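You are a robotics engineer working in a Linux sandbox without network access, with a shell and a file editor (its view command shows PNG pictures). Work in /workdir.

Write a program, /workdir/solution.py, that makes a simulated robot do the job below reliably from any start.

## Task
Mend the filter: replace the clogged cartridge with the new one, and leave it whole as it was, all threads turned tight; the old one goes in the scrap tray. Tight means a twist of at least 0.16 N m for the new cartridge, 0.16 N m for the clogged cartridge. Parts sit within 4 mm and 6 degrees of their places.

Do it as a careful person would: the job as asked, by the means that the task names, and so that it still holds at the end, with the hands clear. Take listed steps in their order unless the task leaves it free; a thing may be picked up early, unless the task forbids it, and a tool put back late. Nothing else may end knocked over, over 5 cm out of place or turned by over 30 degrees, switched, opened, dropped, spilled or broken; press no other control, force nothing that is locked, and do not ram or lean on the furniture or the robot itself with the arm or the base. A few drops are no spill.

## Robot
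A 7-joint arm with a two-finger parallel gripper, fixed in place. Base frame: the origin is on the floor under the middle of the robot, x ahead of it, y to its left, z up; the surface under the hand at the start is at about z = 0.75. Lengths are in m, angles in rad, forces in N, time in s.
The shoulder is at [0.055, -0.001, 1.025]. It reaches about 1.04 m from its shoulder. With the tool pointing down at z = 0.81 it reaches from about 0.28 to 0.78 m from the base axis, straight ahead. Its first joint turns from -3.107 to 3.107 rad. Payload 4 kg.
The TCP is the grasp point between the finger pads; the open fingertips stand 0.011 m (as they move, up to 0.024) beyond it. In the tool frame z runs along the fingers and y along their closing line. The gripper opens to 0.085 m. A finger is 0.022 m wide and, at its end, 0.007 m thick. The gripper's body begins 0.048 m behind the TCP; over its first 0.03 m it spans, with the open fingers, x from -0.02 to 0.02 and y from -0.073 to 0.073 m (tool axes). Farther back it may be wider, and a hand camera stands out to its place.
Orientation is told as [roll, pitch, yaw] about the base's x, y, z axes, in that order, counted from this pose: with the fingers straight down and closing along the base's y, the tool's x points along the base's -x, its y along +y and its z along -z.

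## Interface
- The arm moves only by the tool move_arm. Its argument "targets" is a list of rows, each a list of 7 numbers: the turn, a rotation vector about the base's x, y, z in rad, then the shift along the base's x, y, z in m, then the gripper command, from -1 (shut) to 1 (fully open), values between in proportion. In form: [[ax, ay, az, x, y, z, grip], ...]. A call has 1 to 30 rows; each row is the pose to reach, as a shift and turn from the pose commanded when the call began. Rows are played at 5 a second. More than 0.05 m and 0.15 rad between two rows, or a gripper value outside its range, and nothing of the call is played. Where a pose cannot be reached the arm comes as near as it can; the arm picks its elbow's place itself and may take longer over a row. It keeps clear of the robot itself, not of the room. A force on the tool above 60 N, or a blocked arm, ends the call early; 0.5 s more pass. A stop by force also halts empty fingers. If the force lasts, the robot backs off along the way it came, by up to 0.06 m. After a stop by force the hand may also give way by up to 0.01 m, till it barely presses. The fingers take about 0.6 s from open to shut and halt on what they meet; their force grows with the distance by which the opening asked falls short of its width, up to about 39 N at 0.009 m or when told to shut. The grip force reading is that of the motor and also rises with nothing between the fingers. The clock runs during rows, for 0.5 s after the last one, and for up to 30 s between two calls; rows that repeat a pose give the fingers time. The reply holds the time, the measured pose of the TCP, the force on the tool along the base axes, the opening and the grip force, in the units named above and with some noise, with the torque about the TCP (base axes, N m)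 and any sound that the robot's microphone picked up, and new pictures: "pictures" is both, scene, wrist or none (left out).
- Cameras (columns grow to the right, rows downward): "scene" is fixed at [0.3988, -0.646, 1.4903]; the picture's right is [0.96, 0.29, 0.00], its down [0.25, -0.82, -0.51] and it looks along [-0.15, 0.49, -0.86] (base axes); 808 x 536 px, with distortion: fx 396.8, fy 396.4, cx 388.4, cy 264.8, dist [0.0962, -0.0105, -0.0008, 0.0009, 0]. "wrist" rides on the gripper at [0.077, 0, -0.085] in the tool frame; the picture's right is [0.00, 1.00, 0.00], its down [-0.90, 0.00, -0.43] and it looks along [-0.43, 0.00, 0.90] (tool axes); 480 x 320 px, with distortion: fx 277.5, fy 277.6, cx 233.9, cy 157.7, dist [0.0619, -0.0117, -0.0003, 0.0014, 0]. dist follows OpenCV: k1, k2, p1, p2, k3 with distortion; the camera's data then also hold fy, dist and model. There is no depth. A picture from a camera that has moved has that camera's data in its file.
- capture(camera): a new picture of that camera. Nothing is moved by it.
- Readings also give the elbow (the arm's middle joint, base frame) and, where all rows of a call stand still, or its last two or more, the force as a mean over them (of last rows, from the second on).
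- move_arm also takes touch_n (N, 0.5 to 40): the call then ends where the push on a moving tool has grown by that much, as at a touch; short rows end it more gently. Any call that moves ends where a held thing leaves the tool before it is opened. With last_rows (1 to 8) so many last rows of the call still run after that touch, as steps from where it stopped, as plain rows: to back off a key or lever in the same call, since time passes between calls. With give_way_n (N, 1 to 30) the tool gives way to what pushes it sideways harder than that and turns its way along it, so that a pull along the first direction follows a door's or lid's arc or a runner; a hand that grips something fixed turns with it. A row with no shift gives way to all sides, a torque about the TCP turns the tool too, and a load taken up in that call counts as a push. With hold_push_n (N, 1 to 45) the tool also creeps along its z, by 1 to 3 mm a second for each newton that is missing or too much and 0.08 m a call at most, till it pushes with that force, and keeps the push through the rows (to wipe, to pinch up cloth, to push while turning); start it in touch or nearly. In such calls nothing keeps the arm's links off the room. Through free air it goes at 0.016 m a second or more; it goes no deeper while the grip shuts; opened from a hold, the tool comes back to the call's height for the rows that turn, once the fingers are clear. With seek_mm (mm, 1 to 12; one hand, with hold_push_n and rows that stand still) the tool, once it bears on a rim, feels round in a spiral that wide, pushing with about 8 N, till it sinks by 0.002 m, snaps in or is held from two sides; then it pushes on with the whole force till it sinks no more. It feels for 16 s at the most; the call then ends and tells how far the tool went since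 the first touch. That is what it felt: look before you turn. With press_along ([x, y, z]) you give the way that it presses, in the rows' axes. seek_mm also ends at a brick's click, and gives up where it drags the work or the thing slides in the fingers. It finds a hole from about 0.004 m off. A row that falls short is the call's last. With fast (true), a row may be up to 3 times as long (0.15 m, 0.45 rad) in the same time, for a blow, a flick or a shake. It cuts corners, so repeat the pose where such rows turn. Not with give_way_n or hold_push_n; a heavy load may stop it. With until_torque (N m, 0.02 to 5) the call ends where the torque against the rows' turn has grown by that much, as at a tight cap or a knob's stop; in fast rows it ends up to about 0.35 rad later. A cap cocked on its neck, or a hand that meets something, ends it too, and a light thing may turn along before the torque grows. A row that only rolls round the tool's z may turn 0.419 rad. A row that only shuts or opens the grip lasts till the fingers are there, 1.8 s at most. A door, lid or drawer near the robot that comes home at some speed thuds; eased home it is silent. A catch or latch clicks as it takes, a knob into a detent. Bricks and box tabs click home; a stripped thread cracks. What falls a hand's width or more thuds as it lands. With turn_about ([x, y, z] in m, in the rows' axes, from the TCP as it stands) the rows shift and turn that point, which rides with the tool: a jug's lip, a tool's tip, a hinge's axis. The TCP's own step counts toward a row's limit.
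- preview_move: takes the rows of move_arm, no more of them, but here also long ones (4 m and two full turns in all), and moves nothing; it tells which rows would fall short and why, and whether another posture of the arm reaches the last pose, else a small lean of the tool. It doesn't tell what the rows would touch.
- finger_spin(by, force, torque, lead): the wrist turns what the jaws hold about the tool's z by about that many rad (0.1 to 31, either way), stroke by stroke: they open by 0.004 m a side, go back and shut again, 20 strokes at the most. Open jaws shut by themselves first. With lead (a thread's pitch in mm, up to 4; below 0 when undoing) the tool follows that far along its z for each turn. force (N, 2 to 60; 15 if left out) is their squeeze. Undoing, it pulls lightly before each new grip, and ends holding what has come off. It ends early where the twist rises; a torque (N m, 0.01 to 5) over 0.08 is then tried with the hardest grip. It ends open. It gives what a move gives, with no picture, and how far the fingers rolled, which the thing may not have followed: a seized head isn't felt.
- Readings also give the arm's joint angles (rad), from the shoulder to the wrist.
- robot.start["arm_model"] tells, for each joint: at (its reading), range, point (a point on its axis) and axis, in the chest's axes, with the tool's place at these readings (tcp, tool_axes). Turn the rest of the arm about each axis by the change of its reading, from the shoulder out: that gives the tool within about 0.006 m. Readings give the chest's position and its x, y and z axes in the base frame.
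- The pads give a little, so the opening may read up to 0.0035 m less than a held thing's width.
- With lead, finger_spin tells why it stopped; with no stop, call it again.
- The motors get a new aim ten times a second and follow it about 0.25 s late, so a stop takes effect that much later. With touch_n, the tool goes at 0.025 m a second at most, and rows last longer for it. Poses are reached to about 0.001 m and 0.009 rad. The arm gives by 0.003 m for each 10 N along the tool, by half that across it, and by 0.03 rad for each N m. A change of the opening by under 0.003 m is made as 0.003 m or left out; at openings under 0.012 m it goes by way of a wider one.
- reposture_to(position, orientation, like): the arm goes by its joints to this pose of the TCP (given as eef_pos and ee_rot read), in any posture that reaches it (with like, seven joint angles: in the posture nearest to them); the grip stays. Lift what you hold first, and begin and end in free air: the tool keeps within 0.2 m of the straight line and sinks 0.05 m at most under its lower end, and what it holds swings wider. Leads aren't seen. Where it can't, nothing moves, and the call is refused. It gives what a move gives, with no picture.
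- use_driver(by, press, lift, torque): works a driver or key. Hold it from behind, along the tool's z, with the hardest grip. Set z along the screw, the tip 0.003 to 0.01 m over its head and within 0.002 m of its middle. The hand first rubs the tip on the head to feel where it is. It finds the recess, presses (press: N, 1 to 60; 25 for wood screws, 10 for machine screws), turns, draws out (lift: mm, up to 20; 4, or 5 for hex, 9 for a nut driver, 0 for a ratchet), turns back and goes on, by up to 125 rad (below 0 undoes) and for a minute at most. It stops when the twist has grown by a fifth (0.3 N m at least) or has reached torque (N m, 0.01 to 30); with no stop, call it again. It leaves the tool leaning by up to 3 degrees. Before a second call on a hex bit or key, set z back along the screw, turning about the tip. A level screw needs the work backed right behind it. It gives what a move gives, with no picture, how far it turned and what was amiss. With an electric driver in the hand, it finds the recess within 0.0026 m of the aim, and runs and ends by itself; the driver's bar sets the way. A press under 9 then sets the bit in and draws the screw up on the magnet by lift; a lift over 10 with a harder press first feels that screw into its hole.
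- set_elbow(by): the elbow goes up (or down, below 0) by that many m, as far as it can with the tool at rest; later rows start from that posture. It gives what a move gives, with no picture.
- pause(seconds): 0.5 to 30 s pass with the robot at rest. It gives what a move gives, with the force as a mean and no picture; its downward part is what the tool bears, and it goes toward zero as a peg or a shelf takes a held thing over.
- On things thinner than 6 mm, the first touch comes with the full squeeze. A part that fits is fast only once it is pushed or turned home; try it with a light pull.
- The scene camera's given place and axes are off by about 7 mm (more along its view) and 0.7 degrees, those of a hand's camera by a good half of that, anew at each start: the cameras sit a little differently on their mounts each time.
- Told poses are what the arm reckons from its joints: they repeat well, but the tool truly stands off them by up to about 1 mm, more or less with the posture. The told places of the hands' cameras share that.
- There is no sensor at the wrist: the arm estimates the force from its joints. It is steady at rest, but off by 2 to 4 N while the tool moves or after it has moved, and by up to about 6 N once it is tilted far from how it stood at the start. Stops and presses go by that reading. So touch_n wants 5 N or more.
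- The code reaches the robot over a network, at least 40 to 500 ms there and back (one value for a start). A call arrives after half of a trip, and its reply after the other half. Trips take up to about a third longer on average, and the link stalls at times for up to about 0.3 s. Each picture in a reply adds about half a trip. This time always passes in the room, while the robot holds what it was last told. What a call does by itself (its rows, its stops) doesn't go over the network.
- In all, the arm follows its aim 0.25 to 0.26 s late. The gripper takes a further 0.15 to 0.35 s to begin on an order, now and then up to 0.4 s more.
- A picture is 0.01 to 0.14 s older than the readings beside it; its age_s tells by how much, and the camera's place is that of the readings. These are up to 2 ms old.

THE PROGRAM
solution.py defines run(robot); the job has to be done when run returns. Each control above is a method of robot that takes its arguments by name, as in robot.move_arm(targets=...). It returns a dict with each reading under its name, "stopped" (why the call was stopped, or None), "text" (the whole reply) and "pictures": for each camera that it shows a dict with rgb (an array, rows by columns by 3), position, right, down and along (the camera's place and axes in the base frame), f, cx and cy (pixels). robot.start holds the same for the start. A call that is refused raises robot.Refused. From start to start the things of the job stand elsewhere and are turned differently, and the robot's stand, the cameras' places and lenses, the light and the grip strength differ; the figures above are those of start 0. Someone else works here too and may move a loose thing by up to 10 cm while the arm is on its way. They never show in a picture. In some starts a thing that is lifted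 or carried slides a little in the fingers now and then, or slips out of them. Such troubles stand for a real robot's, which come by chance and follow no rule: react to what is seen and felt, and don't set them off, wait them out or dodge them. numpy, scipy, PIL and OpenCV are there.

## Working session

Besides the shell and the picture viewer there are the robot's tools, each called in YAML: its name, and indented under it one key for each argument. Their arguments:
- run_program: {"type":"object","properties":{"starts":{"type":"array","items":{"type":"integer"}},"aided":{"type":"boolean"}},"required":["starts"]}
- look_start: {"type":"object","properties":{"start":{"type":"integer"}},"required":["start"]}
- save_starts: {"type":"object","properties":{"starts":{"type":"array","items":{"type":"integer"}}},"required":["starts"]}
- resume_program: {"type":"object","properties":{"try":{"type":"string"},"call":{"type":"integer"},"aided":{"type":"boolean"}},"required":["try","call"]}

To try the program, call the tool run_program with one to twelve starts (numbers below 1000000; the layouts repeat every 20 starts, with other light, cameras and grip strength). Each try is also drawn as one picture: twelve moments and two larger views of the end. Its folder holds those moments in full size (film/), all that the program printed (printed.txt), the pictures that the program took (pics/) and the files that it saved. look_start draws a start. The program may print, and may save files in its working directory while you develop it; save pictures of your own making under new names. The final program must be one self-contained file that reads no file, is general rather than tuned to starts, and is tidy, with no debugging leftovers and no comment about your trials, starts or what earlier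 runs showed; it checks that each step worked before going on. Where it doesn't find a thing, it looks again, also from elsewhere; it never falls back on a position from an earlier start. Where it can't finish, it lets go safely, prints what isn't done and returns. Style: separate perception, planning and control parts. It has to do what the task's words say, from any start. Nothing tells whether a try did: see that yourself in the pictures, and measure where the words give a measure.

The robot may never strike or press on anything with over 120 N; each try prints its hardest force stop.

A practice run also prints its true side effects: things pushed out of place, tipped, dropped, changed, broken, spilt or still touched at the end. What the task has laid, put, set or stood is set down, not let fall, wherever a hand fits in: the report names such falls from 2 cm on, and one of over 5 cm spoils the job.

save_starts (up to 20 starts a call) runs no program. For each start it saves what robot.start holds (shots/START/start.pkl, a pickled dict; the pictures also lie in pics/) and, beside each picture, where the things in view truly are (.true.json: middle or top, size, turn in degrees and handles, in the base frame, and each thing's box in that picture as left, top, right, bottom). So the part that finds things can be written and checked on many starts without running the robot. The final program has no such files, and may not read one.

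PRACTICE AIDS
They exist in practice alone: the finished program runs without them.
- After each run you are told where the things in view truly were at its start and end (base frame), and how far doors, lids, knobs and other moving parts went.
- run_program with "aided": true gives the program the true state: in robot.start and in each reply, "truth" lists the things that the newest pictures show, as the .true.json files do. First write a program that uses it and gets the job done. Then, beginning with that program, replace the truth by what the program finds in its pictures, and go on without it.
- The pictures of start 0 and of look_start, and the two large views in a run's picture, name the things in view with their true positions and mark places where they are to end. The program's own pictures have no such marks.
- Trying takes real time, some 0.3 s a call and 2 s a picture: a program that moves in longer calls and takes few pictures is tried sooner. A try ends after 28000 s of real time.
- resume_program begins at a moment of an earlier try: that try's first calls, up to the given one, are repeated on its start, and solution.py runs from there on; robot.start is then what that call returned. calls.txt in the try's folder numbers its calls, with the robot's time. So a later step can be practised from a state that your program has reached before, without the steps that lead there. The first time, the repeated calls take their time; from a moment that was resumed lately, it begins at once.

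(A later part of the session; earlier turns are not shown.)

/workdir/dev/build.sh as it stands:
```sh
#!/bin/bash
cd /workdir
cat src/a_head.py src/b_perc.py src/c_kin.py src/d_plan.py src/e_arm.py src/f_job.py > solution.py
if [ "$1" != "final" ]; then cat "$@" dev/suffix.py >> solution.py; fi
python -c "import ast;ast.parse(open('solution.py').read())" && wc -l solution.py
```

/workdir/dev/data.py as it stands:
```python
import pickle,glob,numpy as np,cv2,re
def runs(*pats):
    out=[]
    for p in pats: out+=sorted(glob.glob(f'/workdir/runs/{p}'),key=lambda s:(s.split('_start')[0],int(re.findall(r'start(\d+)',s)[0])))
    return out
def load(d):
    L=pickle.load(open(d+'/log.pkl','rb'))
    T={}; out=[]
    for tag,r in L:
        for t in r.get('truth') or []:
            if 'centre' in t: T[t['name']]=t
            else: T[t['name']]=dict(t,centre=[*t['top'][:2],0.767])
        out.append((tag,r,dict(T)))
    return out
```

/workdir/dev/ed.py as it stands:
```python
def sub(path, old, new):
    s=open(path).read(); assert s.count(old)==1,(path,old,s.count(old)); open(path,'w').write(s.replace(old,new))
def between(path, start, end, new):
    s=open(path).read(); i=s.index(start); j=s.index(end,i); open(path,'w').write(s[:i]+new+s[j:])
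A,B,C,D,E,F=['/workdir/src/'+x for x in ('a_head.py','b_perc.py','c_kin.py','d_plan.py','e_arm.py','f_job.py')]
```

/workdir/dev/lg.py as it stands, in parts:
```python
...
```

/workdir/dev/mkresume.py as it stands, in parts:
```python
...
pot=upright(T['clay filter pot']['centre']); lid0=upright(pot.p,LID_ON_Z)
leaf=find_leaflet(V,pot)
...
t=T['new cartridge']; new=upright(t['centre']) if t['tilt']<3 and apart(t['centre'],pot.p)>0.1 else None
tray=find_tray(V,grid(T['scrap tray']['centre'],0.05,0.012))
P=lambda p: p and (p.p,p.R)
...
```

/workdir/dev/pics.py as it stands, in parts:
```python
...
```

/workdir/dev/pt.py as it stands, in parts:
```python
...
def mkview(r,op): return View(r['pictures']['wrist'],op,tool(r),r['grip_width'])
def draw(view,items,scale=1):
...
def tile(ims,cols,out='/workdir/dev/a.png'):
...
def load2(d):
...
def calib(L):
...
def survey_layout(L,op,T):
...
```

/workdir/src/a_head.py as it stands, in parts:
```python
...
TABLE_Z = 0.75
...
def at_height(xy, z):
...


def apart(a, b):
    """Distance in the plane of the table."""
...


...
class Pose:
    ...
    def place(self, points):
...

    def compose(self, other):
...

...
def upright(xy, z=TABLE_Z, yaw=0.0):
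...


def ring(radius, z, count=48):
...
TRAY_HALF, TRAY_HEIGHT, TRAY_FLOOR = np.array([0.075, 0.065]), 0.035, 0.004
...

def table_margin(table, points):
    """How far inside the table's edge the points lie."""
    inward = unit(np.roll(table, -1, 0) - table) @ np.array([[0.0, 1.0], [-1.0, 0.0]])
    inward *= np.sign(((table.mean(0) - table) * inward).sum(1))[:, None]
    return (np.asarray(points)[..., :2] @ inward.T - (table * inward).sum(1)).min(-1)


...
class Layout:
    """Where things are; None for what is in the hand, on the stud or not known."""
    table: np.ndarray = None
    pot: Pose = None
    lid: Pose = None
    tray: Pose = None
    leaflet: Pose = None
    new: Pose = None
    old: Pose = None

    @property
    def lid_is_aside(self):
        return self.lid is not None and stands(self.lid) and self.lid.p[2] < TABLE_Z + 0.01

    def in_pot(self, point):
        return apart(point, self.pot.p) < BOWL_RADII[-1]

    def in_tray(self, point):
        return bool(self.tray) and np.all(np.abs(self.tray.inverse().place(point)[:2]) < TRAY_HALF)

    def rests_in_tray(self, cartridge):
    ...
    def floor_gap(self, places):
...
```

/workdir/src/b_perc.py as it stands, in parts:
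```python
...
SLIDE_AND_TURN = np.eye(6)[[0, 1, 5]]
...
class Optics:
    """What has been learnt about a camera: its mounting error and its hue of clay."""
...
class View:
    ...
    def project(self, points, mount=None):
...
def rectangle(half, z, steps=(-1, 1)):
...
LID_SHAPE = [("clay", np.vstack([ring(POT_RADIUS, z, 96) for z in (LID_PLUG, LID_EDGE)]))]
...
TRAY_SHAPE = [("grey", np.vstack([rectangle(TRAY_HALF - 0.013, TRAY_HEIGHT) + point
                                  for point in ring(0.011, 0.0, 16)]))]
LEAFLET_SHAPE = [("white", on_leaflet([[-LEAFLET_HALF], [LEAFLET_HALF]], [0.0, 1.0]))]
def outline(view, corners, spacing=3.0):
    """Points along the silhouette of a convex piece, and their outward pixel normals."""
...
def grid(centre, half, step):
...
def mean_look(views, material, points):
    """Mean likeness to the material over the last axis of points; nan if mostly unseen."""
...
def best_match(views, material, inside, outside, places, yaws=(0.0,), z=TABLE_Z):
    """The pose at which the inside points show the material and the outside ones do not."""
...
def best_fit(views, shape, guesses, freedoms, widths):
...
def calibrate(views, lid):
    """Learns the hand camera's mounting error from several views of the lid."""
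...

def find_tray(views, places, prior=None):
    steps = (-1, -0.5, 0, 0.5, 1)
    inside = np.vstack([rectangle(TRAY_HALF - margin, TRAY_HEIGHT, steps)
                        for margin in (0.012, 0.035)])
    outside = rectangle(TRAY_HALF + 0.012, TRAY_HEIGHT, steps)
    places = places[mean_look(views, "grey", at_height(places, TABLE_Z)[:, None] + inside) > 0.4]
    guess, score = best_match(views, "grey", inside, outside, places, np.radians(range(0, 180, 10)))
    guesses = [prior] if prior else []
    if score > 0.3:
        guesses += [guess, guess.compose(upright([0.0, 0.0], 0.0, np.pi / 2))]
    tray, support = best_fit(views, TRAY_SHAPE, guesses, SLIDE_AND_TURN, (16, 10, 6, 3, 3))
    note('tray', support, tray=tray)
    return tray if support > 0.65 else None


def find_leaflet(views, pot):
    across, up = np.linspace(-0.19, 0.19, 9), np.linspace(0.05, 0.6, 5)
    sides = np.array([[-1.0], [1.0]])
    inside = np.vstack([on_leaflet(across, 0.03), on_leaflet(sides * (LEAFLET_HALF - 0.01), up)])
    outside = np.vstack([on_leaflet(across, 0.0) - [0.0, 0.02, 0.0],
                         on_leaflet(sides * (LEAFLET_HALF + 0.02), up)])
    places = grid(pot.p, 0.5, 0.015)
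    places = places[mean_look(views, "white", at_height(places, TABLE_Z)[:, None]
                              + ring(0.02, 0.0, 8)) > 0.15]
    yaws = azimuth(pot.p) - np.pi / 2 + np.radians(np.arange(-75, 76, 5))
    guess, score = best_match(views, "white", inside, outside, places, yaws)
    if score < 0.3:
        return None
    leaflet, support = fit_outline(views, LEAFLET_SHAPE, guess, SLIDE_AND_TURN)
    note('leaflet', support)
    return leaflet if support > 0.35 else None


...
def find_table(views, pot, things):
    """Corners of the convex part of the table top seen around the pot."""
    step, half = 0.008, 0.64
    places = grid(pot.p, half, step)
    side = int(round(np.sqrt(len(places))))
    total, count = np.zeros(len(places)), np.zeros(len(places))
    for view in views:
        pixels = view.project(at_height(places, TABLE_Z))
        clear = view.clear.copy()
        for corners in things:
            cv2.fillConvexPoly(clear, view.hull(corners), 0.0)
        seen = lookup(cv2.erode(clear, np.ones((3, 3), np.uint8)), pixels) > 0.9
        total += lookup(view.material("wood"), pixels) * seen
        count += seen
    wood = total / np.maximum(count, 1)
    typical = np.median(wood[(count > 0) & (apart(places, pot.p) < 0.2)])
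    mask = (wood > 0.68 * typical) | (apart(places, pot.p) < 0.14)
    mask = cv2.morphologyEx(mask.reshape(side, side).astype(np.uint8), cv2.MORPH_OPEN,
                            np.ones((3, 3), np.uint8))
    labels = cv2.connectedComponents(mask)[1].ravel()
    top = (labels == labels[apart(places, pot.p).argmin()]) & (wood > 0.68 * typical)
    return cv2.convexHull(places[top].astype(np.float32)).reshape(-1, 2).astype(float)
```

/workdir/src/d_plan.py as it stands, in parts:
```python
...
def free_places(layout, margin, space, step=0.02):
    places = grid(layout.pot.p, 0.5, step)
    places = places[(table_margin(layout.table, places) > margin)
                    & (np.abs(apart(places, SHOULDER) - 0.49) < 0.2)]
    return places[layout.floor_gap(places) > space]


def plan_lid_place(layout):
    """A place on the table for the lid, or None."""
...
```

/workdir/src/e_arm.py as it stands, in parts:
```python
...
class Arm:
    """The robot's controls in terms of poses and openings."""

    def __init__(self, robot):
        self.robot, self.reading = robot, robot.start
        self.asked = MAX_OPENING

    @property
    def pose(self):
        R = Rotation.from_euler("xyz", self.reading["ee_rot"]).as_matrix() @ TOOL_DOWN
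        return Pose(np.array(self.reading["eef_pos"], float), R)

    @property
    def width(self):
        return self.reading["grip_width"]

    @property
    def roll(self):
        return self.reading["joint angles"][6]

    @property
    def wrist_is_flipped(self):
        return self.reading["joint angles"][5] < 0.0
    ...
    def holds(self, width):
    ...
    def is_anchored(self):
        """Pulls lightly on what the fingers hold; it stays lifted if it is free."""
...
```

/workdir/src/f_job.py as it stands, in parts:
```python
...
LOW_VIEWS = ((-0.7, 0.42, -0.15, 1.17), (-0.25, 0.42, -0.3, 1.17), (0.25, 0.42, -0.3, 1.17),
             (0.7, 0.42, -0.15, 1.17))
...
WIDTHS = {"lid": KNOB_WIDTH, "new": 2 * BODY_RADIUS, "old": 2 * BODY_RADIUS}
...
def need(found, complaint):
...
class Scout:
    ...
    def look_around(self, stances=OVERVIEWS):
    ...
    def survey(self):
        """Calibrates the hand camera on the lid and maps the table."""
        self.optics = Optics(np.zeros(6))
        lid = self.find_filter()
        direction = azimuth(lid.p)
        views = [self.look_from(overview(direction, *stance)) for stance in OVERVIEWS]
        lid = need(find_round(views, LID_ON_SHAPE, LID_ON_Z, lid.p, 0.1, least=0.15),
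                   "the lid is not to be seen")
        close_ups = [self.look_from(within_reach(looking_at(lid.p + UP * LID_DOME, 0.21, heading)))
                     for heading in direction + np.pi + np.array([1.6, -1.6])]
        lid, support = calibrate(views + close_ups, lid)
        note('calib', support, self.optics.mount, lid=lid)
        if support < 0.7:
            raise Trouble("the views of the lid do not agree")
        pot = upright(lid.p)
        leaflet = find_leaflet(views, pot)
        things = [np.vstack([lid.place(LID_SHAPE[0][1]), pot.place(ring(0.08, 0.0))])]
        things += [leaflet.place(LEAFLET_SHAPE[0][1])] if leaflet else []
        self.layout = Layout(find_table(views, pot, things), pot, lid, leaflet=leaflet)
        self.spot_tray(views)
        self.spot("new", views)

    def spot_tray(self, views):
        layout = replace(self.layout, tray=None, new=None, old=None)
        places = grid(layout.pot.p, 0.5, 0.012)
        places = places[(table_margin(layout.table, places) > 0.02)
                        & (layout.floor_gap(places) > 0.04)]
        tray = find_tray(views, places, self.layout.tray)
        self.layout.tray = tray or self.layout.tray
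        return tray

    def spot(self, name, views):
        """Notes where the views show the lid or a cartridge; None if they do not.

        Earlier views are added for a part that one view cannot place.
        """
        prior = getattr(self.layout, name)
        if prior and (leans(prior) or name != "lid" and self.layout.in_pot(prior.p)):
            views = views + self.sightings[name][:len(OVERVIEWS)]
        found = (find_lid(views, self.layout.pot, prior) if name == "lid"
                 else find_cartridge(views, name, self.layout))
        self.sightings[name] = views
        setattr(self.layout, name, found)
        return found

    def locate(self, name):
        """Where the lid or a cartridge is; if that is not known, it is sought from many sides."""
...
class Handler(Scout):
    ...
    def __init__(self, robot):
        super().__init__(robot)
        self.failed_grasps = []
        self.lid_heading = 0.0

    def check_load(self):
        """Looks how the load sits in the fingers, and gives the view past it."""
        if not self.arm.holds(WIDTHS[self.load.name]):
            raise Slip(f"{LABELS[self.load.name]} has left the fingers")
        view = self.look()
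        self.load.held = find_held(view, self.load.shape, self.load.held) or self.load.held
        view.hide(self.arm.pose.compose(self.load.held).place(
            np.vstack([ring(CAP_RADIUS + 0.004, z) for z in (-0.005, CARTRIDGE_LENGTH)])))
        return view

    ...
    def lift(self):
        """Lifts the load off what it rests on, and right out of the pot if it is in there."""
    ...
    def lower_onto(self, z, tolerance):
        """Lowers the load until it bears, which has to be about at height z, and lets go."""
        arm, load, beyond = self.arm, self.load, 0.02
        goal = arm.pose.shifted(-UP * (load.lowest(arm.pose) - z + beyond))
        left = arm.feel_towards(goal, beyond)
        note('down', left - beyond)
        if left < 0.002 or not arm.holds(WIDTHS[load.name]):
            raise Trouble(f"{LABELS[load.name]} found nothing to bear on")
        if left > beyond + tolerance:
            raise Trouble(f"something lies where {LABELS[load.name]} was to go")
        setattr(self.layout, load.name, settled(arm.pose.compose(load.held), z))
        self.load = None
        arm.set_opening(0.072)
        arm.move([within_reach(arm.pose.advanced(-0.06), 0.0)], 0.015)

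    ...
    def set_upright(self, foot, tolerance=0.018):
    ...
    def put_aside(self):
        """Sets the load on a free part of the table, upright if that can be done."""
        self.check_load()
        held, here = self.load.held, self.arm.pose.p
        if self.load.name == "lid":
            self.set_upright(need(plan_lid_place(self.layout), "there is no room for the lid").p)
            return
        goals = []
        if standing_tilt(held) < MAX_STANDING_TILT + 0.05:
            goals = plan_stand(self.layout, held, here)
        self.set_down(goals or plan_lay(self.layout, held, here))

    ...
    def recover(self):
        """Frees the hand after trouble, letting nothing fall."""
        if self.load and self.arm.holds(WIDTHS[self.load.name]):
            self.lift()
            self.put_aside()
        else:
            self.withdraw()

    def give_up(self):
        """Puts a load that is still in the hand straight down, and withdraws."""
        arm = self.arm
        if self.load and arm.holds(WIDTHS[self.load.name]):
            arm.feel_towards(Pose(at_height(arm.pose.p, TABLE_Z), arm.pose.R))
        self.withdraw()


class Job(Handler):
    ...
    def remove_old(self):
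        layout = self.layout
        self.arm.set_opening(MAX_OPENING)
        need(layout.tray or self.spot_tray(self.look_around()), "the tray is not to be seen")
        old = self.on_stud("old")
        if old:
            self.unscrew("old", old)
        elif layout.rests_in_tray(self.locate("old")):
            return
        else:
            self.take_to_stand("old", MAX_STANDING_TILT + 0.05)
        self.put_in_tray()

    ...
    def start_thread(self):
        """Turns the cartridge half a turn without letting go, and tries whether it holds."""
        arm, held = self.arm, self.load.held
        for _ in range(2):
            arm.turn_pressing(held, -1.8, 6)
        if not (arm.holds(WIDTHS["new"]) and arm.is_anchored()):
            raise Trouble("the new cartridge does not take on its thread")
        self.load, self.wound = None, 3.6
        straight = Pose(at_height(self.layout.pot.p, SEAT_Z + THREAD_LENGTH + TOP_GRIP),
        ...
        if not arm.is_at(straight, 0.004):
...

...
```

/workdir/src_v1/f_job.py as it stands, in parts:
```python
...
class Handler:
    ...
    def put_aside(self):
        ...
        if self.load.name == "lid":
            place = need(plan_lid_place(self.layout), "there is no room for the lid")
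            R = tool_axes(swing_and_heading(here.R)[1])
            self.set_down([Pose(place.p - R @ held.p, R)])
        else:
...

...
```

run_program:
  starts: [234,253,254,255,256,257,258,259,260,261,274,294]
  aided: true

```text
start 234: the program ran to its end; ended at 554 s after 149 calls; force stops 0; side effects: none; picture: runs/043_start234/film.png
truly, at the start (base frame, m): clay filter pot middle [0.546, 0.413, 0.82], turned -81.0 degrees; clay filter lid middle [0.546, 0.413, 0.908], turned -81.0 degrees; new cartridge middle [0.879, 0.306, 0.776], turned -25.0 degrees; scrap tray top [0.696, 0.177, 0.754], turned -140.0 degrees
truly, at the end (base frame, m): clay filter pot middle [0.546, 0.415, 0.82], turned -84.0 degrees; clay filter lid middle [0.546, 0.416, 0.908], turned -81.0 degrees; clogged cartridge middle [0.695, 0.181, 0.807], turned 131.0 degrees; scrap tray top [0.696, 0.177, 0.754], turned -140.0 degrees; scrap tray middle [0.696, 0.177, 0.767], turned -140.0 degrees; leaflet middle [0.822, 0.645, 0.883], turned -41.0 degrees
Done.

start 253: the program ran to its end; ended at 500 s after 126 calls; force stops 0; side effects: none; picture: runs/043_start253/film.png
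truly, at the start (base frame, m): clay filter pot middle [0.343, -0.446, 0.82], turned -112.0 degrees; clay filter lid middle [0.343, -0.446, 0.908], turned -112.0 degrees; new cartridge middle [0.228, -0.682, 0.776], turned 0.0 degrees; scrap tray top [0.107, -0.554, 0.754], turned -112.0 degrees; scrap tray middle [0.107, -0.554, 0.767], turned -112.0 degrees
truly, at the end (base frame, m): clay filter pot middle [0.343, -0.445, 0.82], turned -112.0 degrees; clay filter lid middle [0.343, -0.446, 0.908], turned -112.0 degrees; clogged cartridge middle [0.109, -0.553, 0.807], turned 103.0 degrees; scrap tray top [0.107, -0.554, 0.754], turned -112.0 degrees; leaflet middle [0.594, -0.585, 0.883], turned -137.0 degrees; scrap tray middle [0.107, -0.554, 0.767], turned -112.0 degrees
Done.

start 254: the program ran to its end; ended at 534 s after 147 calls; force stops 0; side effects: none; picture: runs/043_start254/film.png
truly, at the start (base frame, m): clay filter pot middle [0.546, 0.413, 0.82], turned -81.0 degrees; clay filter lid middle [0.546, 0.413, 0.908], turned -81.0 degrees; new cartridge middle [0.879, 0.306, 0.776], turned -25.0 degrees; scrap tray top [0.696, 0.177, 0.754], turned -140.0 degrees
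truly, at the end (base frame, m): clay filter pot middle [0.544, 0.413, 0.82], turned -88.0 degrees; clay filter lid middle [0.545, 0.413, 0.908], turned -82.0 degrees; clogged cartridge middle [0.696, 0.179, 0.807], turned 131.0 degrees; scrap tray top [0.696, 0.178, 0.754], turned -140.0 degrees; scrap tray middle [0.696, 0.178, 0.767], turned -140.0 degrees; leaflet middle [0.822, 0.645, 0.883], turned -41.0 degrees
Done.

start 255: the program ran to its end; ended at 475 s after 130 calls; force stops 0; side effects: none; picture: runs/043_start255/film.png
truly, at the start (base frame, m): clay filter pot middle [0.269, -0.51, 0.82], turned -169.0 degrees; clay filter lid middle [0.269, -0.51, 0.908], turned -169.0 degrees; new cartridge middle [0.133, -0.748, 0.776], turned 53.0 degrees; scrap tray top [-0.004, -0.595, 0.754], turned -122.0 degrees; scrap tray middle [-0.004, -0.595, 0.767], turned -122.0 degrees
truly, at the end (base frame, m): clay filter pot middle [0.267, -0.51, 0.82], turned -168.0 degrees; clay filter lid middle [0.267, -0.511, 0.908], turned -168.0 degrees; clogged cartridge middle [-0.002, -0.595, 0.807], turned 41.0 degrees; scrap tray top [-0.004, -0.595, 0.754], turned -122.0 degrees; leaflet middle [0.52, -0.627, 0.883], turned -136.0 degrees; scrap tray middle [-0.004, -0.595, 0.767], turned -122.0 degrees
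Done.

start 256: the program ran to its end; ended at 472 s after 129 calls; force stops 0; side effects: none; picture: runs/043_start256/film.png
truly, at the start (base frame, m): clay filter pot middle [0.423, -0.416, 0.82], turned 173.0 degrees; clay filter lid middle [0.423, -0.416, 0.908], turned 173.0 degrees; new cartridge middle [0.271, -0.778, 0.776], turned 70.0 degrees; scrap tray top [0.216, -0.608, 0.754], turned -172.0 degrees
truly, at the end (base frame, m): clay filter pot middle [0.422, -0.416, 0.82], turned 172.0 degrees; clay filter lid middle [0.423, -0.417, 0.908], turned 173.0 degrees; clogged cartridge middle [0.216, -0.61, 0.807], turned 31.0 degrees; scrap tray top [0.216, -0.608, 0.754], turned -172.0 degrees; scrap tray middle [0.216, -0.608, 0.767], turned -172.0 degrees; leaflet middle [0.553, -0.749, 0.883], turned -137.0 degrees
Done.

start 257: the program ran to its end; ended at 167 s after 97 calls; force stops 0; side effects: none; picture: runs/043_start257/film.png
truly, at the start (base frame, m): clay filter pot middle [0.494, -0.093, 0.82], turned -40.0 degrees; clay filter lid middle [0.494, -0.093, 0.908], turned -40.0 degrees; new cartridge middle [0.53, -0.324, 0.776], turned 169.0 degrees; scrap tray top [0.342, -0.455, 0.754], turned -88.0 degrees; scrap tray middle [0.342, -0.455, 0.767], turned -88.0 degrees
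truly, at the end (base frame, m): clay filter pot middle [0.494, -0.093, 0.82], turned -40.0 degrees; clay filter lid middle [0.441, -0.313, 0.794], turned -40.0 degrees; new cartridge middle [0.613, 0.029, 0.803], turned 90.0 degrees; clogged cartridge middle [0.494, -0.093, 0.825], turned -40.0 degrees; scrap tray top [0.338, -0.458, 0.754], turned -87.0 degrees
TROUBLE 56 the tray is not to be seen
TROUBLE 68 the tray is not to be seen
TROUBLE 81 the tray is not to be seen
TROUBLE 94 the tray is not to be seen
Not done: put the clogged cartridge in the scrap tray; screw the new cartridge on tight; put the lid back (the tray is not to be seen).

start 258: the program ran to its end; ended at 488 s after 127 calls; force stops 0; side effects: none; picture: runs/043_start258/film.png
truly, at the start (base frame, m): clay filter pot middle [0.41, -0.504, 0.82], turned -158.0 degrees; clay filter lid middle [0.41, -0.504, 0.908], turned -158.0 degrees; new cartridge middle [0.313, -0.759, 0.776], turned 9.0 degrees; scrap tray top [0.195, -0.635, 0.754], turned -150.0 degrees
truly, at the end (base frame, m): clay filter pot middle [0.409, -0.504, 0.82], turned -167.0 degrees; clay filter lid middle [0.409, -0.503, 0.908], turned -158.0 degrees; clogged cartridge middle [0.197, -0.636, 0.807], turned 45.0 degrees; scrap tray top [0.195, -0.635, 0.754], turned -150.0 degrees; leaflet middle [0.609, -0.745, 0.883], turned -126.0 degrees; scrap tray middle [0.195, -0.635, 0.767], turned -150.0 degrees
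Done.

start 259: the program ran to its end; ended at 467 s after 126 calls; force stops 0; side effects: none; picture: runs/043_start259/film.png
truly, at the start (base frame, m): clay filter pot middle [0.309, -0.432, 0.82], turned -129.0 degrees; clay filter lid middle [0.309, -0.432, 0.908], turned -129.0 degrees; new cartridge middle [0.191, -0.769, 0.776], turned 151.0 degrees; scrap tray top [0.118, -0.56, 0.754], turned 158.0 degrees; leaflet middle [0.61, -0.658, 0.883], turned -136.0 degrees
truly, at the end (base frame, m): clay filter pot middle [0.31, -0.432, 0.82], turned -129.0 degrees; clay filter lid middle [0.31, -0.432, 0.908], turned -131.0 degrees; clogged cartridge middle [0.119, -0.56, 0.807], turned 89.0 degrees; scrap tray top [0.118, -0.56, 0.754], turned 158.0 degrees; scrap tray middle [0.118, -0.56, 0.767], turned 158.0 degrees; leaflet middle [0.61, -0.658, 0.883], turned -136.0 degrees
Done.

start 260: the program ran to its end; ended at 519 s after 140 calls; force stops 0; side effects: none; picture: runs/043_start260/film.png
truly, at the start (base frame, m): clay filter pot middle [0.302, -0.512, 0.82], turned -135.0 degrees; clay filter lid middle [0.302, -0.512, 0.908], turned -135.0 degrees; new cartridge middle [0.133, -0.656, 0.776], turned 54.0 degrees; scrap tray top [0.032, -0.588, 0.754], turned -134.0 degrees
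truly, at the end (base frame, m): clay filter pot middle [0.301, -0.512, 0.82], turned -135.0 degrees; clay filter lid middle [0.302, -0.513, 0.908], turned -138.0 degrees; clogged cartridge middle [0.034, -0.589, 0.807], turned 79.0 degrees; scrap tray top [0.032, -0.588, 0.754], turned -134.0 degrees; leaflet middle [0.454, -0.703, 0.883], turned -130.0 degrees; scrap tray middle [0.032, -0.588, 0.767], turned -134.0 degrees
Done.

start 261: the program ran to its end; ended at 480 s after 129 calls; force stops 0; side effects: none; picture: runs/043_start261/film.png
truly, at the start (base frame, m): clay filter pot middle [0.421, -0.49, 0.82], turned -142.0 degrees; clay filter lid middle [0.421, -0.49, 0.908], turned -142.0 degrees; new cartridge middle [0.279, -0.831, 0.776], turned -179.0 degrees; scrap tray top [0.189, -0.548, 0.754], turned -141.0 degrees
truly, at the end (base frame, m): clay filter pot middle [0.422, -0.489, 0.82], turned -150.0 degrees; clay filter lid middle [0.422, -0.489, 0.908], turned -142.0 degrees; clogged cartridge middle [0.19, -0.549, 0.807], turned 61.0 degrees; scrap tray top [0.189, -0.548, 0.754], turned -141.0 degrees; scrap tray middle [0.189, -0.548, 0.767], turned -141.0 degrees; leaflet middle [0.682, -0.706, 0.883], turned -128.0 degrees
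Done.

start 274: the program ran to its end; ended at 575 s after 166 calls; force stops 0; side effects: none; picture: runs/043_start274/film.png
truly, at the start (base frame, m): clay filter pot middle [0.546, 0.413, 0.82], turned -81.0 degrees; clay filter lid middle [0.546, 0.413, 0.908], turned -81.0 degrees; new cartridge middle [0.879, 0.306, 0.776], turned -25.0 degrees; scrap tray top [0.696, 0.177, 0.754], turned -140.0 degrees
truly, at the end (base frame, m): clay filter pot middle [0.545, 0.413, 0.82], turned -84.0 degrees; clay filter lid middle [0.546, 0.414, 0.908], turned -83.0 degrees; clogged cartridge middle [0.696, 0.179, 0.807], turned 121.0 degrees; scrap tray top [0.696, 0.177, 0.754], turned -140.0 degrees; scrap tray middle [0.696, 0.177, 0.767], turned -140.0 degrees; leaflet middle [0.822, 0.645, 0.883], turned -41.0 degrees
TROUBLE 138 the fingers did not close on the lid
Done.

start 294: the program ran to its end; ended at 536 s after 145 calls; force stops 0; side effects: none; picture: runs/043_start294/film.png
truly, at the start (base frame, m): clay filter pot middle [0.546, 0.413, 0.82], turned -81.0 degrees; clay filter lid middle [0.546, 0.413, 0.908], turned -81.0 degrees; new cartridge middle [0.879, 0.306, 0.776], turned -25.0 degrees; scrap tray top [0.696, 0.177, 0.754], turned -140.0 degrees; scrap tray middle [0.696, 0.177, 0.767], turned -140.0 degrees
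truly, at the end (base frame, m): clay filter pot middle [0.544, 0.412, 0.82], turned -85.0 degrees; clay filter lid middle [0.544, 0.412, 0.908], turned -81.0 degrees; clogged cartridge middle [0.697, 0.179, 0.807], turned 131.0 degrees; scrap tray top [0.696, 0.178, 0.754], turned -140.0 degrees; scrap tray middle [0.696, 0.178, 0.767], turned -140.0 degrees; leaflet middle [0.822, 0.645, 0.883], turned -41.0 degrees
Done.
```

```bash
cd /workdir; head -30 runs/043_start257/notes.txt; python dev/lg.py runs/043_start257 0 17 | grep capture | cut -c1-80; python dev/pics.py 2 1 043_start257:5 043_start257:7 043_start257:9 043_start257:11; grep -n -B12 -A12 TROUBLE runs/043_start274/notes.txt | cut -c1-170
```

```text
3 round 1 lid_err[-0.4,1.6]
11 round 0.989 lid_err[0.1,1.5]
16 calib 0.974 [-1.2,-2.9,-0.3,-7.1,3.2,-1.0] lid_err[-0.5,1.2]
16 leaflet 0.696
16 tray 0.246
16 cartridge 1.67 4 cart_err[0.4,0.4,0.0] tilt 92/92
16 grasp 0.34 52 0.072
19 cartridge 1.67 5 cart_err[2.0,0.4,0.0] tilt 92/92
21 take 0.000565
24 held 1.05 1.03 0.974 0.765 [-0.7,0.6,0.2] cart_err[1.5,0.0,0.3] tilt 92/92
28 held 0.938 0.916 0.839 0.758 [0.6,-1.1,-2.7] cart_err[0.2,-0.4,-4.4] tilt 0/1
30 down -0.00434
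32 grasp 0 0 0.085
35 covered [1000.0,1000.0,1000.0,1000.0,1000.0,1000.0,1000.0,1000.0]
35 covered [1000.0,1000.0,1000.0,1000.0,1000.0,1000.0,1000.0,1000.0]
35 covered [1000.0,1000.0,1000.0,1000.0,1000.0,1000.0,1000.0,1000.0]
35 lid 0.995 1.07 1.11 lid_err[-0.4,1.3]
37 take 0.00011
40 held 1.11 1.09 1.03 0.983 [0.3,1.1,-0.4] lid_err[0.2,1.5]
42 held 0.923 0.903 1.05 1 [-2.5,0.1,-0.0] lid_err[-1.6,0.5]
45 down 0.0175
56 tray 0.24
56 TROUBLE the tray is not to be seen
68 tray 0.211
68 TROUBLE the tray is not to be seen
77 elbow [-0.529, 0.124, -0.82, 1.335, 0.145, 1.227, -0.101] [-0.529, 0.122, -0.82, 1.335, 0.143, 1.227, -0.101] None
81 tray 0.19
81 TROUBLE the tray is not to be seen
90 elbow [-0.602, 0.141, -0.927, 1.333, 0.185, 1.23, -0.133] [-0.604, 0.14, -0.927, 1.333, 0.185, 1.23, -0.133] None
94 tray 0.206
3 survey/find_filter/look capture 
5 survey/look_from/look capture 
7 survey/look_from/look capture 
9 survey/look_from/look capture 
11 survey/look_from/look capture 
13 survey/look_from/look capture 
16 survey/look_from/look capture 
57-117 stud touch [-0.8,0.7,-0.7]
58-121 pull True [0.0,-0.1,0.1] [-2.0, 0.2, -3.9]
59-122 spin 13.8 None [545.4,413.6,859.5]
60-123 spin 1.24 the twist at the wrist rose to the torque asked for [545.2,413.7,859.5]
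61-124 spin 0 the twist at the wrist rose to the torque asked for [545.1,413.8,859.6]
62-124 wound 18.6
63-130 round 0.847 pot_err[0.3,-0.4]
64-130 cartridge 1.36 3 cart_err[1.0,-0.8,-0.5] tilt 0/0
65-132 round 0.834 pot_err[0.5,-0.6]
66-132 grasp 0 0 0.085
67-135 lid 0.96 1.04 1.08 lid_err[0.2,-0.7]
68-137 take 0.000927
69:138 TROUBLE the fingers did not close on the lid
70-149 tray 0.922
71-149 covered [0.0,0.0,102.2,326.7,475.4,nan,nan,nan]
72-149 covered [0.0,0.0,102.2,326.7,475.4,nan,nan,nan]
73-149 covered [0.0,0.0,102.2,326.7,475.4,nan,nan,nan]
74-149 lid 0.863 0.946 0.983 lid_err[0.4,-1.0]
75-151 round 0.832 pot_err[0.4,-0.4]
76-151 grasp 0 0 0.085
77-154 lid 0.99 1.07 1.11 lid_err[0.7,-1.0]
78-156 take 0.000663
79-160 held 1.12 1.1 1.03 1 [-0.0,-2.1,-0.1] lid_err[0.7,-0.9]
80-162 down -7.75e-06
81-166 covered [1000.0,1000.0,1000.0,1000.0,1000.0,1000.0,1000.0,1000.0]
```

View /workdir/dev/a.png

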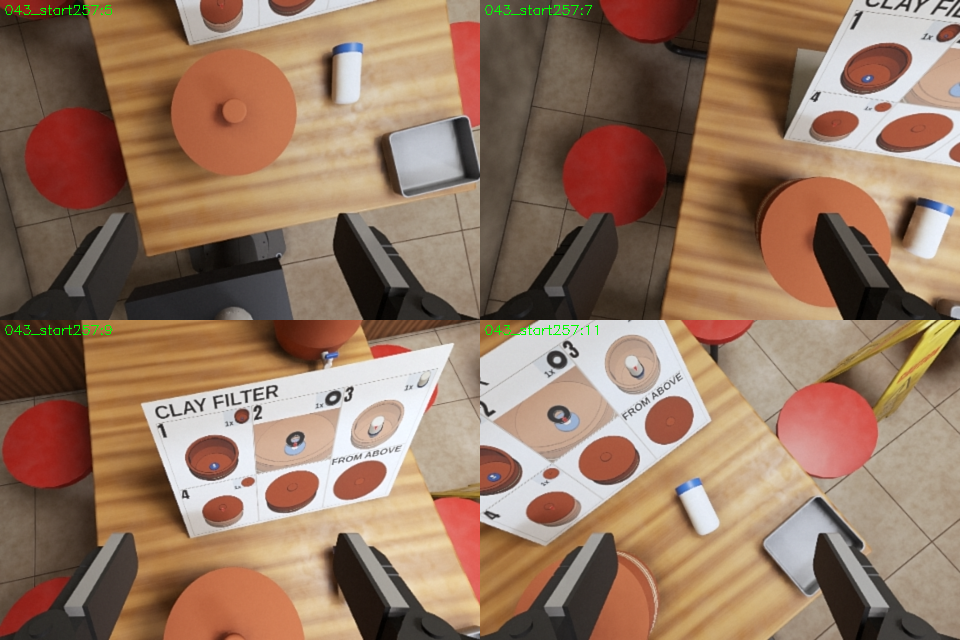

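```bash
cd /workdir; cat > dev/t35.py <<'E'
exec(open('/workdir/dev/pt.py').read())
import glob
L=load2('runs/043_start257'); op=calib(L[:17]); T=L[16][2]
lay=survey_layout(L[:17],op,T)
print(np.round(lay.table*1e3).tolist())
print('margin', table_margin(lay.table, lay.tray.p)*1e3)
S=[r for tag,r,t in L[:17] if 'look_from' in tag and r['pictures']]
V=[mkview(r,op) for r in S[:4]]
ims=[]
for v in V:
    im=draw(v,[(TRAY_SHAPE,lay.tray)])
    cv2.polylines(im,[np.round(v.project(at_height(lay.table,TABLE_Z))).astype(np.int32)],True,(255,0,0),1)
    ims.append(im)
tile(ims,2)
E
python dev/t35.py; python dev/lg.py runs/043_start274 132 140 | cut -c1-220
```

```text
[[1134.0, 147.0], [270.0, 147.0], [254.0, 131.0], [254.0, -381.0], [414.0, -541.0], [886.0, -541.0], [1134.0, -309.0]]
margin 9.899497802597384
132 close_filter/look_into_pot/look capture 
133 close_filter/pick_up/set_opening 3 time=513.2 p=[0.5452,0.4123,1.0047] r=[-0.002,-0.005,-2.442] f=[0.3,-0.2,-1.2] t=[-0.09,0.04,-0.08] gwidth=0.0851 gf=0.1
134 pick_up/travel/move 12 time=516.2 p=[0.3264,0.4622,0.8923] r=[0.001,-0.004,-2.346] f=[-1.2,0.2,-1.4] t=[0.06,-0.03,0.03] gwidth=0.0851 gf=0.1
135 close_filter/pick_up/look capture 
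136 pick_up/take/move 6 time=518.3 p=[0.3257,0.4617,0.8419] r=[0.004,0.002,-2.345] f=[-1.1,0.9,-2.8] t=[-0.36,-0.27,-0.17] gwidth=0.0851 gf=0.0
137 pick_up/take/feel_towards 12 time=521.4 p=[0.327,0.4627,0.802] r=[0.002,0.004,-2.337] f=[-1.8,-0.7,-2.5] t=[0.23,-0.4,-0.17] gwidth=0.0851 gf=0.1
138 pick_up/take/set_opening 3 time=523.4 p=[0.3262,0.463,0.8021] r=[0.0,0.004,-2.34] f=[-0.1,0.4,-1.4] t=[-0.11,-0.02,-0.12] gwidth=0.0 gf=32.3
139 attempt/recover/withdraw 6 time=525.2 p=[0.3262,0.4627,0.8519] r=[0.0,0.004,-2.34] f=[-0.9,-0.1,-3.3] t=[-0.01,0.0,-0.18] gwidth=0.0 gf=32.1
```

View /workdir/dev/a.png

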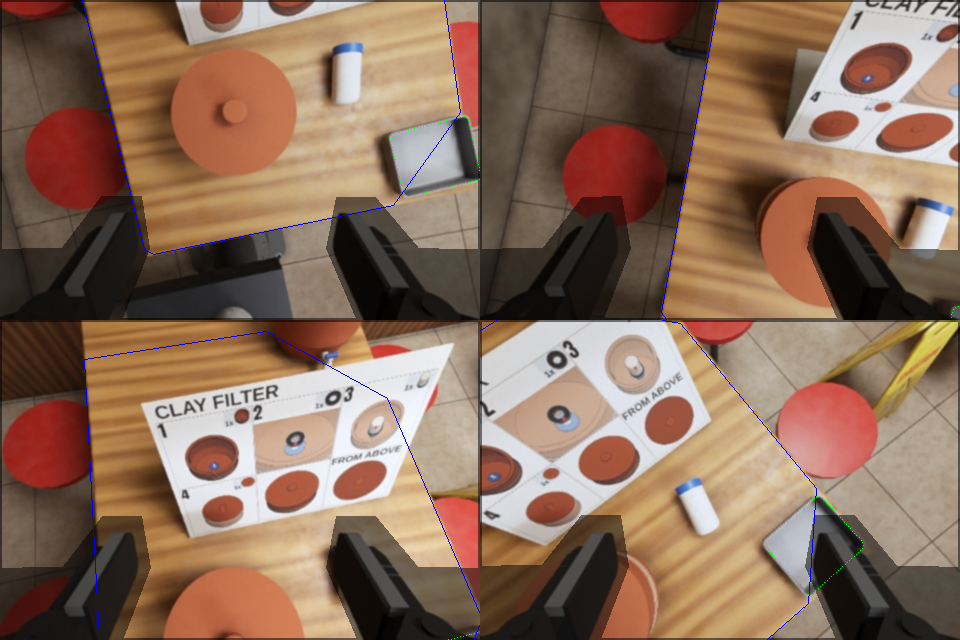

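```bash
cd /workdir; nproc; cat > /tmp/e.py <<'E'
exec(open('/workdir/dev/ed.py').read())
between(B,'def find_tray(views, places, prior=None):','def find_leaflet','''def find_tray(views, layout):
    """The scrap tray, or None; it may hide a corner of the table and so lie off its outline."""
    steps, widths = (-1, -0.5, 0, 0.5, 1), (16, 10, 6, 3, 3)
    inside = np.vstack([rectangle(TRAY_HALF - margin, TRAY_HEIGHT, steps)
                        for margin in (0.012, 0.035)])
    outside = rectangle(TRAY_HALF + 0.012, TRAY_HEIGHT, steps)
    places = grid(layout.pot.p, 0.55, 0.012)
    places = places[(table_margin(layout.table, places) > -0.06)
                    & (replace(layout, tray=None, new=None, old=None).floor_gap(places) > 0.04)]
    places = places[mean_look(views, "grey", at_height(places, TABLE_Z)[:, None] + inside) > 0.4]
    guesses = [layout.tray] if layout.tray else []
    for _ in range(3):
        guess, score = best_match(views, "grey", inside, outside, places, np.radians(range(0, 180, 10)))
        if score > 0.25:
            guesses += [guess, guess.compose(upright([0.0, 0.0], 0.0, np.pi / 2))]
            places = places[apart(places, guess.p) > 0.04]
        tray, support = best_fit(views, TRAY_SHAPE, guesses, SLIDE_AND_TURN, widths)
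        note('tray', support, tray=tray)
        if support > 0.65:
            return tray
        guesses = []
    return None


''')
between(F,'    def spot_tray(self, views):','    def spot(self, name, views):','''    def spot_tray(self, views):
        """Notes where the views show the tray, and that the table reaches under it."""
        layout, tray = self.layout, find_tray(views, self.layout)
        if tray:
            layout.tray = tray
            layout.table = polygon(np.vstack([layout.table,
                                              tray.place(rectangle(TRAY_HALF / 2, 0.0))[:, :2]]))
        return tray

    def locate_tray(self):
        return need(self.layout.tray or self.spot_tray(self.look_around())
                    or self.spot_tray(self.look_around(LOW_VIEWS)), "the tray is not to be seen")

''')
sub(F,'''        self.spot("new", views)
''','''        self.spot("new", views)
        self.locate_tray()
''')
sub(F,'''        need(layout.tray or self.spot_tray(self.look_around()), "the tray is not to be seen")
''','''        self.locate_tray()
''')
sub(B,'''    return cv2.convexHull(places[top].astype(np.float32)).reshape(-1, 2).astype(float)''','''    return polygon(places[top])''')
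sub(A,'''def table_margin(table, points):''','''def polygon(places):
    """Corners of the convex outline of places in the plane."""
    return cv2.convexHull(places.astype(np.float32)).reshape(-1, 2).astype(float)


def table_margin(table, points):''')
E
python /tmp/e.py
sed -i "s/^tray=find_tray(V,grid(T\['scrap tray'\]\['centre'\],0.05,0.012))/tray=find_tray(V,Layout(find_table(V,pot,things),pot,leaflet=leaf))/" dev/mkresume.py
cat > dev/t36.py <<'E'
exec(open('/workdir/dev/pt.py').read())
import glob, multiprocessing as mp
cv2.setNumThreads(1)
def one(d):
    try:
        L=load2(d)
    except Exception as e: return d,'noload'
    S=[(r,T) for tag,r,T in L[:22] if 'look_from' in tag and r['pictures']]
    if len(S)<6: return d,'skip'
    op=Optics(np.zeros(6)); T=S[5][1]
    V=[mkview(r,op) for r,_ in S[:6]]
    lid,sup=calibrate(V,upright(T['clay filter lid']['centre'],0.882))
    V=V[:4]; pot=upright(lid.p); leaf=find_leaflet(V,pot)
    things=[np.vstack([lid.place(LID_SHAPE[0][1]), pot.place(ring(0.08, 0.0))])]+([leaf.place(LEAFLET_SHAPE[0][1])] if leaf else [])
    lay=Layout(find_table(V,pot,things),pot,lid,leaflet=leaf)
    N=[]
    global note
    note=lambda tag,*a,**k: N.append(round(a[0],2)) if tag=='tray' else None
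    t0=time.process_time(); tray=find_tray(V,lay); dt=time.process_time()-t0
    t=T.get('scrap tray')
    if t is None: return d,'notruth',N
    return d,(None if tray is None else round(float(apart(tray.p,t['centre']))*1e3,1)),N,round(float(table_margin(lay.table,np.array(t['centre'])))*1e3),leaf is not None,round(dt,1)
ds=sorted(d[:-9] for d in glob.glob('runs/0[34]*/log2.pkl'))
with mp.Pool() as p: R=p.map(one,ds)
ok=[r for r in R if len(r)==6]
print(len(R),len(ok))
for r in ok:
    if r[1] is None or r[1]>4 or len(r[2])>1 or r[2][0]<0.8 or r[3]<35 or not r[4]: print(r)
print('max time',max(r[5] for r in ok))
E
time python dev/t36.py; grep -h -B1 -A0 "down" runs/04[13]*/notes.txt | grep -A1 lid_err | grep down | awk '{printf "%.1f ", $3*1000}'
```

```text
2
44 24
('runs/041_start246', 3.4, [0.75], 143, True, 0.3)
('runs/041_start252', 2.0, [0.99], 15, True, 0.3)
('runs/043_start253', 4.2, [0.97], 130, True, 0.2)
('runs/043_start257', 3.4, [0.95], -18, True, 0.5)
('runs/043_start294', 4.3, [0.97], 131, True, 0.2)
max time 0.5
0.2 -0.4 -0.9 -0.3 -0.3 0.8 0.2 1.0 -0.0 0.1 -0.8 -0.5 -0.1 0.4 -0.1 -0.2 -0.4 -0.3 0.1 -0.0 -0.7 0.4 0.2 -0.2 -1.1 -0.1 0.2 0.2 0.1 0.1 0.2 0.2 17.5 0.0 -0.3 4.2 -0.2 -0.5 -0.2 0.1 0.2 -0.6 -0.0 0.1 -0.6 
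real	0m16.174s
user	0m31.232s
sys	0m0.403s
```

```bash
cd /workdir; ls runs/*/log2.pkl | wc -l; grep -l "something lies" runs/*/notes.txt runs/*/printed.txt 2>/dev/null; cat > dev/t37.py <<'E'
exec(open('/workdir/dev/pt.py').read())
import glob
for d in sorted(glob.glob('runs/04[13]*/log2.pkl')):
    L=pickle.load(open(d,'rb')); last={}; held=0
    for i,(tag,name,kw,r) in enumerate(L):
        for t in r.get('truth') or []:
            if 'centre' not in t: continue
            n=t['name']; c=np.array(t['centre'])
            if n in last:
                j,c0=last[n]
                grips=[L[k][3].get('grip_force',0) for k in range(j,i+1)]
                ws=[L[k][3].get('grip_width',1) for k in range(j,i+1)]
                if np.linalg.norm(c-c0)>0.012 and not any(g>15 and w>0.02 for g,w in zip(grips,ws)): print(d[5:17],n,j,i,np.round((c-c0)*1e3), L[j][0], '->', tag)
            last[n]=(i,c)
E
python dev/t37.py
```

```text
137
runs/017_start2/notes.txt
runs/017_start20/notes.txt
runs/021_start42/notes.txt
runs/017_start2/printed.txt
runs/017_start20/printed.txt
runs/021_start42/printed.txt
041_start248 new cartridge 137 138 [-6. 82.  0.] attempt/fit_new/take_to_stand/pick_up/look -> attempt/fit_new/take_to_stand/pick_up/take/move
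041_start249 new cartridge 24 25 [  5.  30. -15.] attempt/stand_new_up/put_aside/check_load/look -> attempt/stand_new_up/put_aside/set_down/travel/move
041_start249 new cartridge 103 104 [-39. -43.   0.] attempt/fit_new/take_to_stand/pick_up/set_opening -> attempt/fit_new/take_to_stand/pick_up/travel/move
041_start252 clay filter lid 139 140 [ 54. -35.   0.] attempt/close_filter/pick_up/look -> attempt/close_filter/pick_up/take/move
043_start234 new cartridge 104 105 [-48. -24.   0.] attempt/fit_new/take_to_stand/pick_up/set_opening -> attempt/fit_new/take_to_stand/pick_up/travel/move
043_start255 new cartridge 84 85 [-30. -54.   0.] attempt/fit_new/take_to_stand/pick_up/set_opening -> attempt/fit_new/take_to_stand/pick_up/travel/move
043_start256 new cartridge 83 84 [ 6. 56.  0.] attempt/fit_new/take_to_stand/pick_up/set_opening -> attempt/fit_new/take_to_stand/pick_up/travel/move
043_start261 new cartridge 83 84 [-48. -38.   0.] attempt/fit_new/take_to_stand/pick_up/set_opening -> attempt/fit_new/take_to_stand/pick_up/travel/move
043_start274 clay filter lid 135 136 [38. -4.  0.] attempt/close_filter/pick_up/look -> attempt/close_filter/pick_up/take/move
```

```bash
cd /workdir; cat > /tmp/e.py <<'E'
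exec(open('/workdir/dev/ed.py').read())
sub(A,'''    old: Pose = None

''','''    old: Pose = None
    taken: tuple = ()                   # places where something unseen has been felt

''')
sub(D,'''    return places[layout.floor_gap(places) > space]
''','''    for point in layout.taken:
        places = places[apart(places, point) > 0.07]
    return places[layout.floor_gap(places) > space]
''')
sub(F,'''        if left > beyond + tolerance:
''','''        if left > beyond + tolerance:
            self.layout.taken += (arm.pose.place(load.held.p),)
''')
sub(F,'''            self.set_upright(need(plan_lid_place(self.layout), "there is no room for the lid").p)
''','''            place = need(plan_lid_place(self.layout), "there is no room for the lid")
            self.set_upright(place.p, tolerance=0.008)
''')
E
python /tmp/e.py
sed -i "s/if 'look_from' in tag and r\['pictures'\]\]/if (tag.endswith('survey') or 'look_from' in tag or tag.endswith('survey\/look')) and r['pictures']]/; s/runs\/0\[34\]\*/runs\/0*/" dev/t36.py; time python dev/t36.py
```

```text
137 119
('runs/011_start8', 4.2, [0.97], 104, True, 0.3)
('runs/022_start65', 4.6, [0.98], 151, True, 0.2)
('runs/023_start72', 2.3, [0.99], 20, True, 0.2)
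('runs/023_start76', 4.3, [0.97], 170, True, 0.3)
('runs/024_start113', 4.4, [0.97], 130, True, 0.2)
('runs/024_start117', 3.7, [0.94], 9, True, 0.3)
('runs/025_start135', 4.3, [0.97], 116, True, 0.3)
('runs/028_start212', 2.6, [0.98], 12, True, 0.2)
('runs/028_start217', 1.9, [0.94], 11, True, 0.3)
('runs/028_start219', 4.2, [0.91], 181, True, 0.2)
('runs/028_start220', 4.3, [0.96], 139, True, 0.2)
('runs/029_start216', 4.6, [0.96], 170, True, 0.3)
('runs/029_start224', 1.3, [0.89], 17, True, 0.2)
('runs/033_start232', 2.4, [1.0], 11, True, 0.3)
('runs/033_start237', 3.7, [0.95], 9, True, 0.4)
('runs/041_start246', 3.4, [0.75], 143, True, 0.3)
('runs/041_start252', 2.0, [0.99], 15, True, 0.4)
('runs/043_start253', 4.2, [0.97], 130, True, 0.2)
('runs/043_start257', 3.4, [0.95], -18, True, 0.5)
('runs/043_start294', 4.3, [0.97], 131, True, 0.3)
max time 0.5
real	1m14.341s
user	2m22.687s
sys	0m1.548s
```

```bash
cd /workdir; cat > /tmp/e.py <<'E'
exec(open('/workdir/dev/ed.py').read())
sub(F,'''        self.lid_heading = 0.0

''','''        self.lid_heading = 0.0
        self.lost_load = False          # whether the last trouble was a part that fell

''')
sub(F,'''        if self.load and self.arm.holds(WIDTHS[self.load.name]):
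            self.lift()
            self.put_aside()
''','''        self.lost_load = bool(self.load) and not self.is_loaded
        if self.is_loaded:
            self.lift()
            self.put_aside()
''')
sub(F,'''        if self.load and arm.holds(WIDTHS[self.load.name]):
            arm.feel''','''        if self.is_loaded:
            arm.feel''')
sub(F,'''    def check_load(self):
        """Looks how the load sits in the fingers, and gives the view past it."""
        if not self.arm.holds(WIDTHS[self.load.name]):
''','''    @property
    def is_loaded(self):
        return bool(self.load) and self.arm.holds(WIDTHS[self.load.name])

    def check_load(self):
        """Looks how the load sits in the fingers, and gives the view past it."""
        if not self.is_loaded:
''')
sub(F,"if left < 0.002 or not arm.holds(WIDTHS[load.name]):","if left < 0.002 or not self.is_loaded:")
sub(F,'''if not (arm.holds(WIDTHS["new"]) and arm.is_anchored()):''','''if not (self.is_loaded and arm.is_anchored()):''')
sub(F,'''        elif layout.rests_in_tray(self.locate("old")):
''','''        elif layout.rests_in_tray(self.locate("old")) and not self.lost_load:
''')
E
python /tmp/e.py; cat dev/inject.py dev/binj.sh
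```

```text
# ---- development only: deliberate drops
import sys, zlib
SCENARIOS = __SCEN__
STOP_AFTER = __STOP__
_play = Arm.play
INJ = {}
def _stack():
    f, names = sys._getframe(2), []
    while f:
        names.append(f.f_code.co_name); f = f.f_back
    return names
class Finished(Exception): pass
def play(self, poses, **options):
    if not INJ:
        rng = np.random.default_rng(zlib.crc32(np.asarray(self.robot.start['pictures']['scene']['rgb']).tobytes()))
        INJ.update(rng=rng, todo=SCENARIOS[rng.integers(len(SCENARIOS))])
    rng, todo, st = INJ['rng'], INJ['todo'], _stack()
    wanted = {'old_lift': ['unscrew', 'rise'], 'old_carry': ['put_in_tray', 'hover'], 'new_carry': ['lower_over_stud', 'hover'],
              'new_down': ['lower_over_stud', 'move'], 'lid_off': ['open_filter', 'set_down'], 'lid_on': ['close_filter', 'set_down', 'travel'],
              'side': ['stand_new_up', 'set_down']}.get(todo)
    if todo == 'lid_on' and 'open_filter' in st: wanted = None
    if wanted and all(w in st for w in wanted) and not (todo == 'new_down' and 'hover' in st) and self.asked == 0.0 and self.width > 0.03 and len(poses) > 4:
        INJ['todo'] = None
        k = int(rng.integers(2, min(len(poses) - 1, 26)))
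        if todo == 'lid_off': k = min(k, int(rng.integers(1, 7)))
        off = bearing(rng.uniform(0, 7)) * rng.uniform(0.002, 0.02) if todo in ('old_lift', 'new_down') else np.zeros(3)
        if todo == 'old_lift': poses = [p.shifted(off * (i + 1) / k) for i, p in enumerate(poses[:k])]
        if todo == 'new_down': poses = poses[:k] + [poses[k - 1].shifted(off)]; k += 1
        rows = self.rows(poses[:k] + [poses[k - 1]] * 4)
        for r in rows[k:]: r[6] = 0.6
        self.reading = self.robot.move_arm(targets=rows)
        self.asked = 0.068
        _play(self, [self.pose] * 3)
        print('INJECT', todo, CALLS[0], np.round(poses[k - 1].p, 3), np.round(off, 3))
        if STOP_AFTER: raise Finished()
        raise Slip('injected')
    return _play(self, poses, **options)
Arm.play = play
if STOP_AFTER:
    def run(robot):
        job = Job(robot)
        try:
            for step in (job.survey, job.stand_new_up, job.open_filter, job.remove_old, job.fit_new, job.close_filter):
                attempt(job, step, (Trouble,))
        except Finished:
            job.recover()
            pot = job.layout.pot
            for roll in (0.0, 2.0, -2.0):
                job.hover(at_height(pot.p, RIM_Z + 0.115) + 0.03 * bearing(azimuth(pot.p) + np.pi + roll), azimuth(pot.p) + np.pi + roll); job.look()
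            job.look_around()
            for n, t in TRUTH.items():
                if 'cartridge' in n and 'washer' not in n or 'lid' in n: print(n, np.round(np.array(t['centre']) - pot.p, 3), t['tilt'], t['foot_top_z'])
#!/bin/bash
cd /workdir
sed "s/__SCEN__/$1/; s/__STOP__/$2/" dev/inject.py > dev/_inj.py
dev/build.sh dev/_inj.py
```

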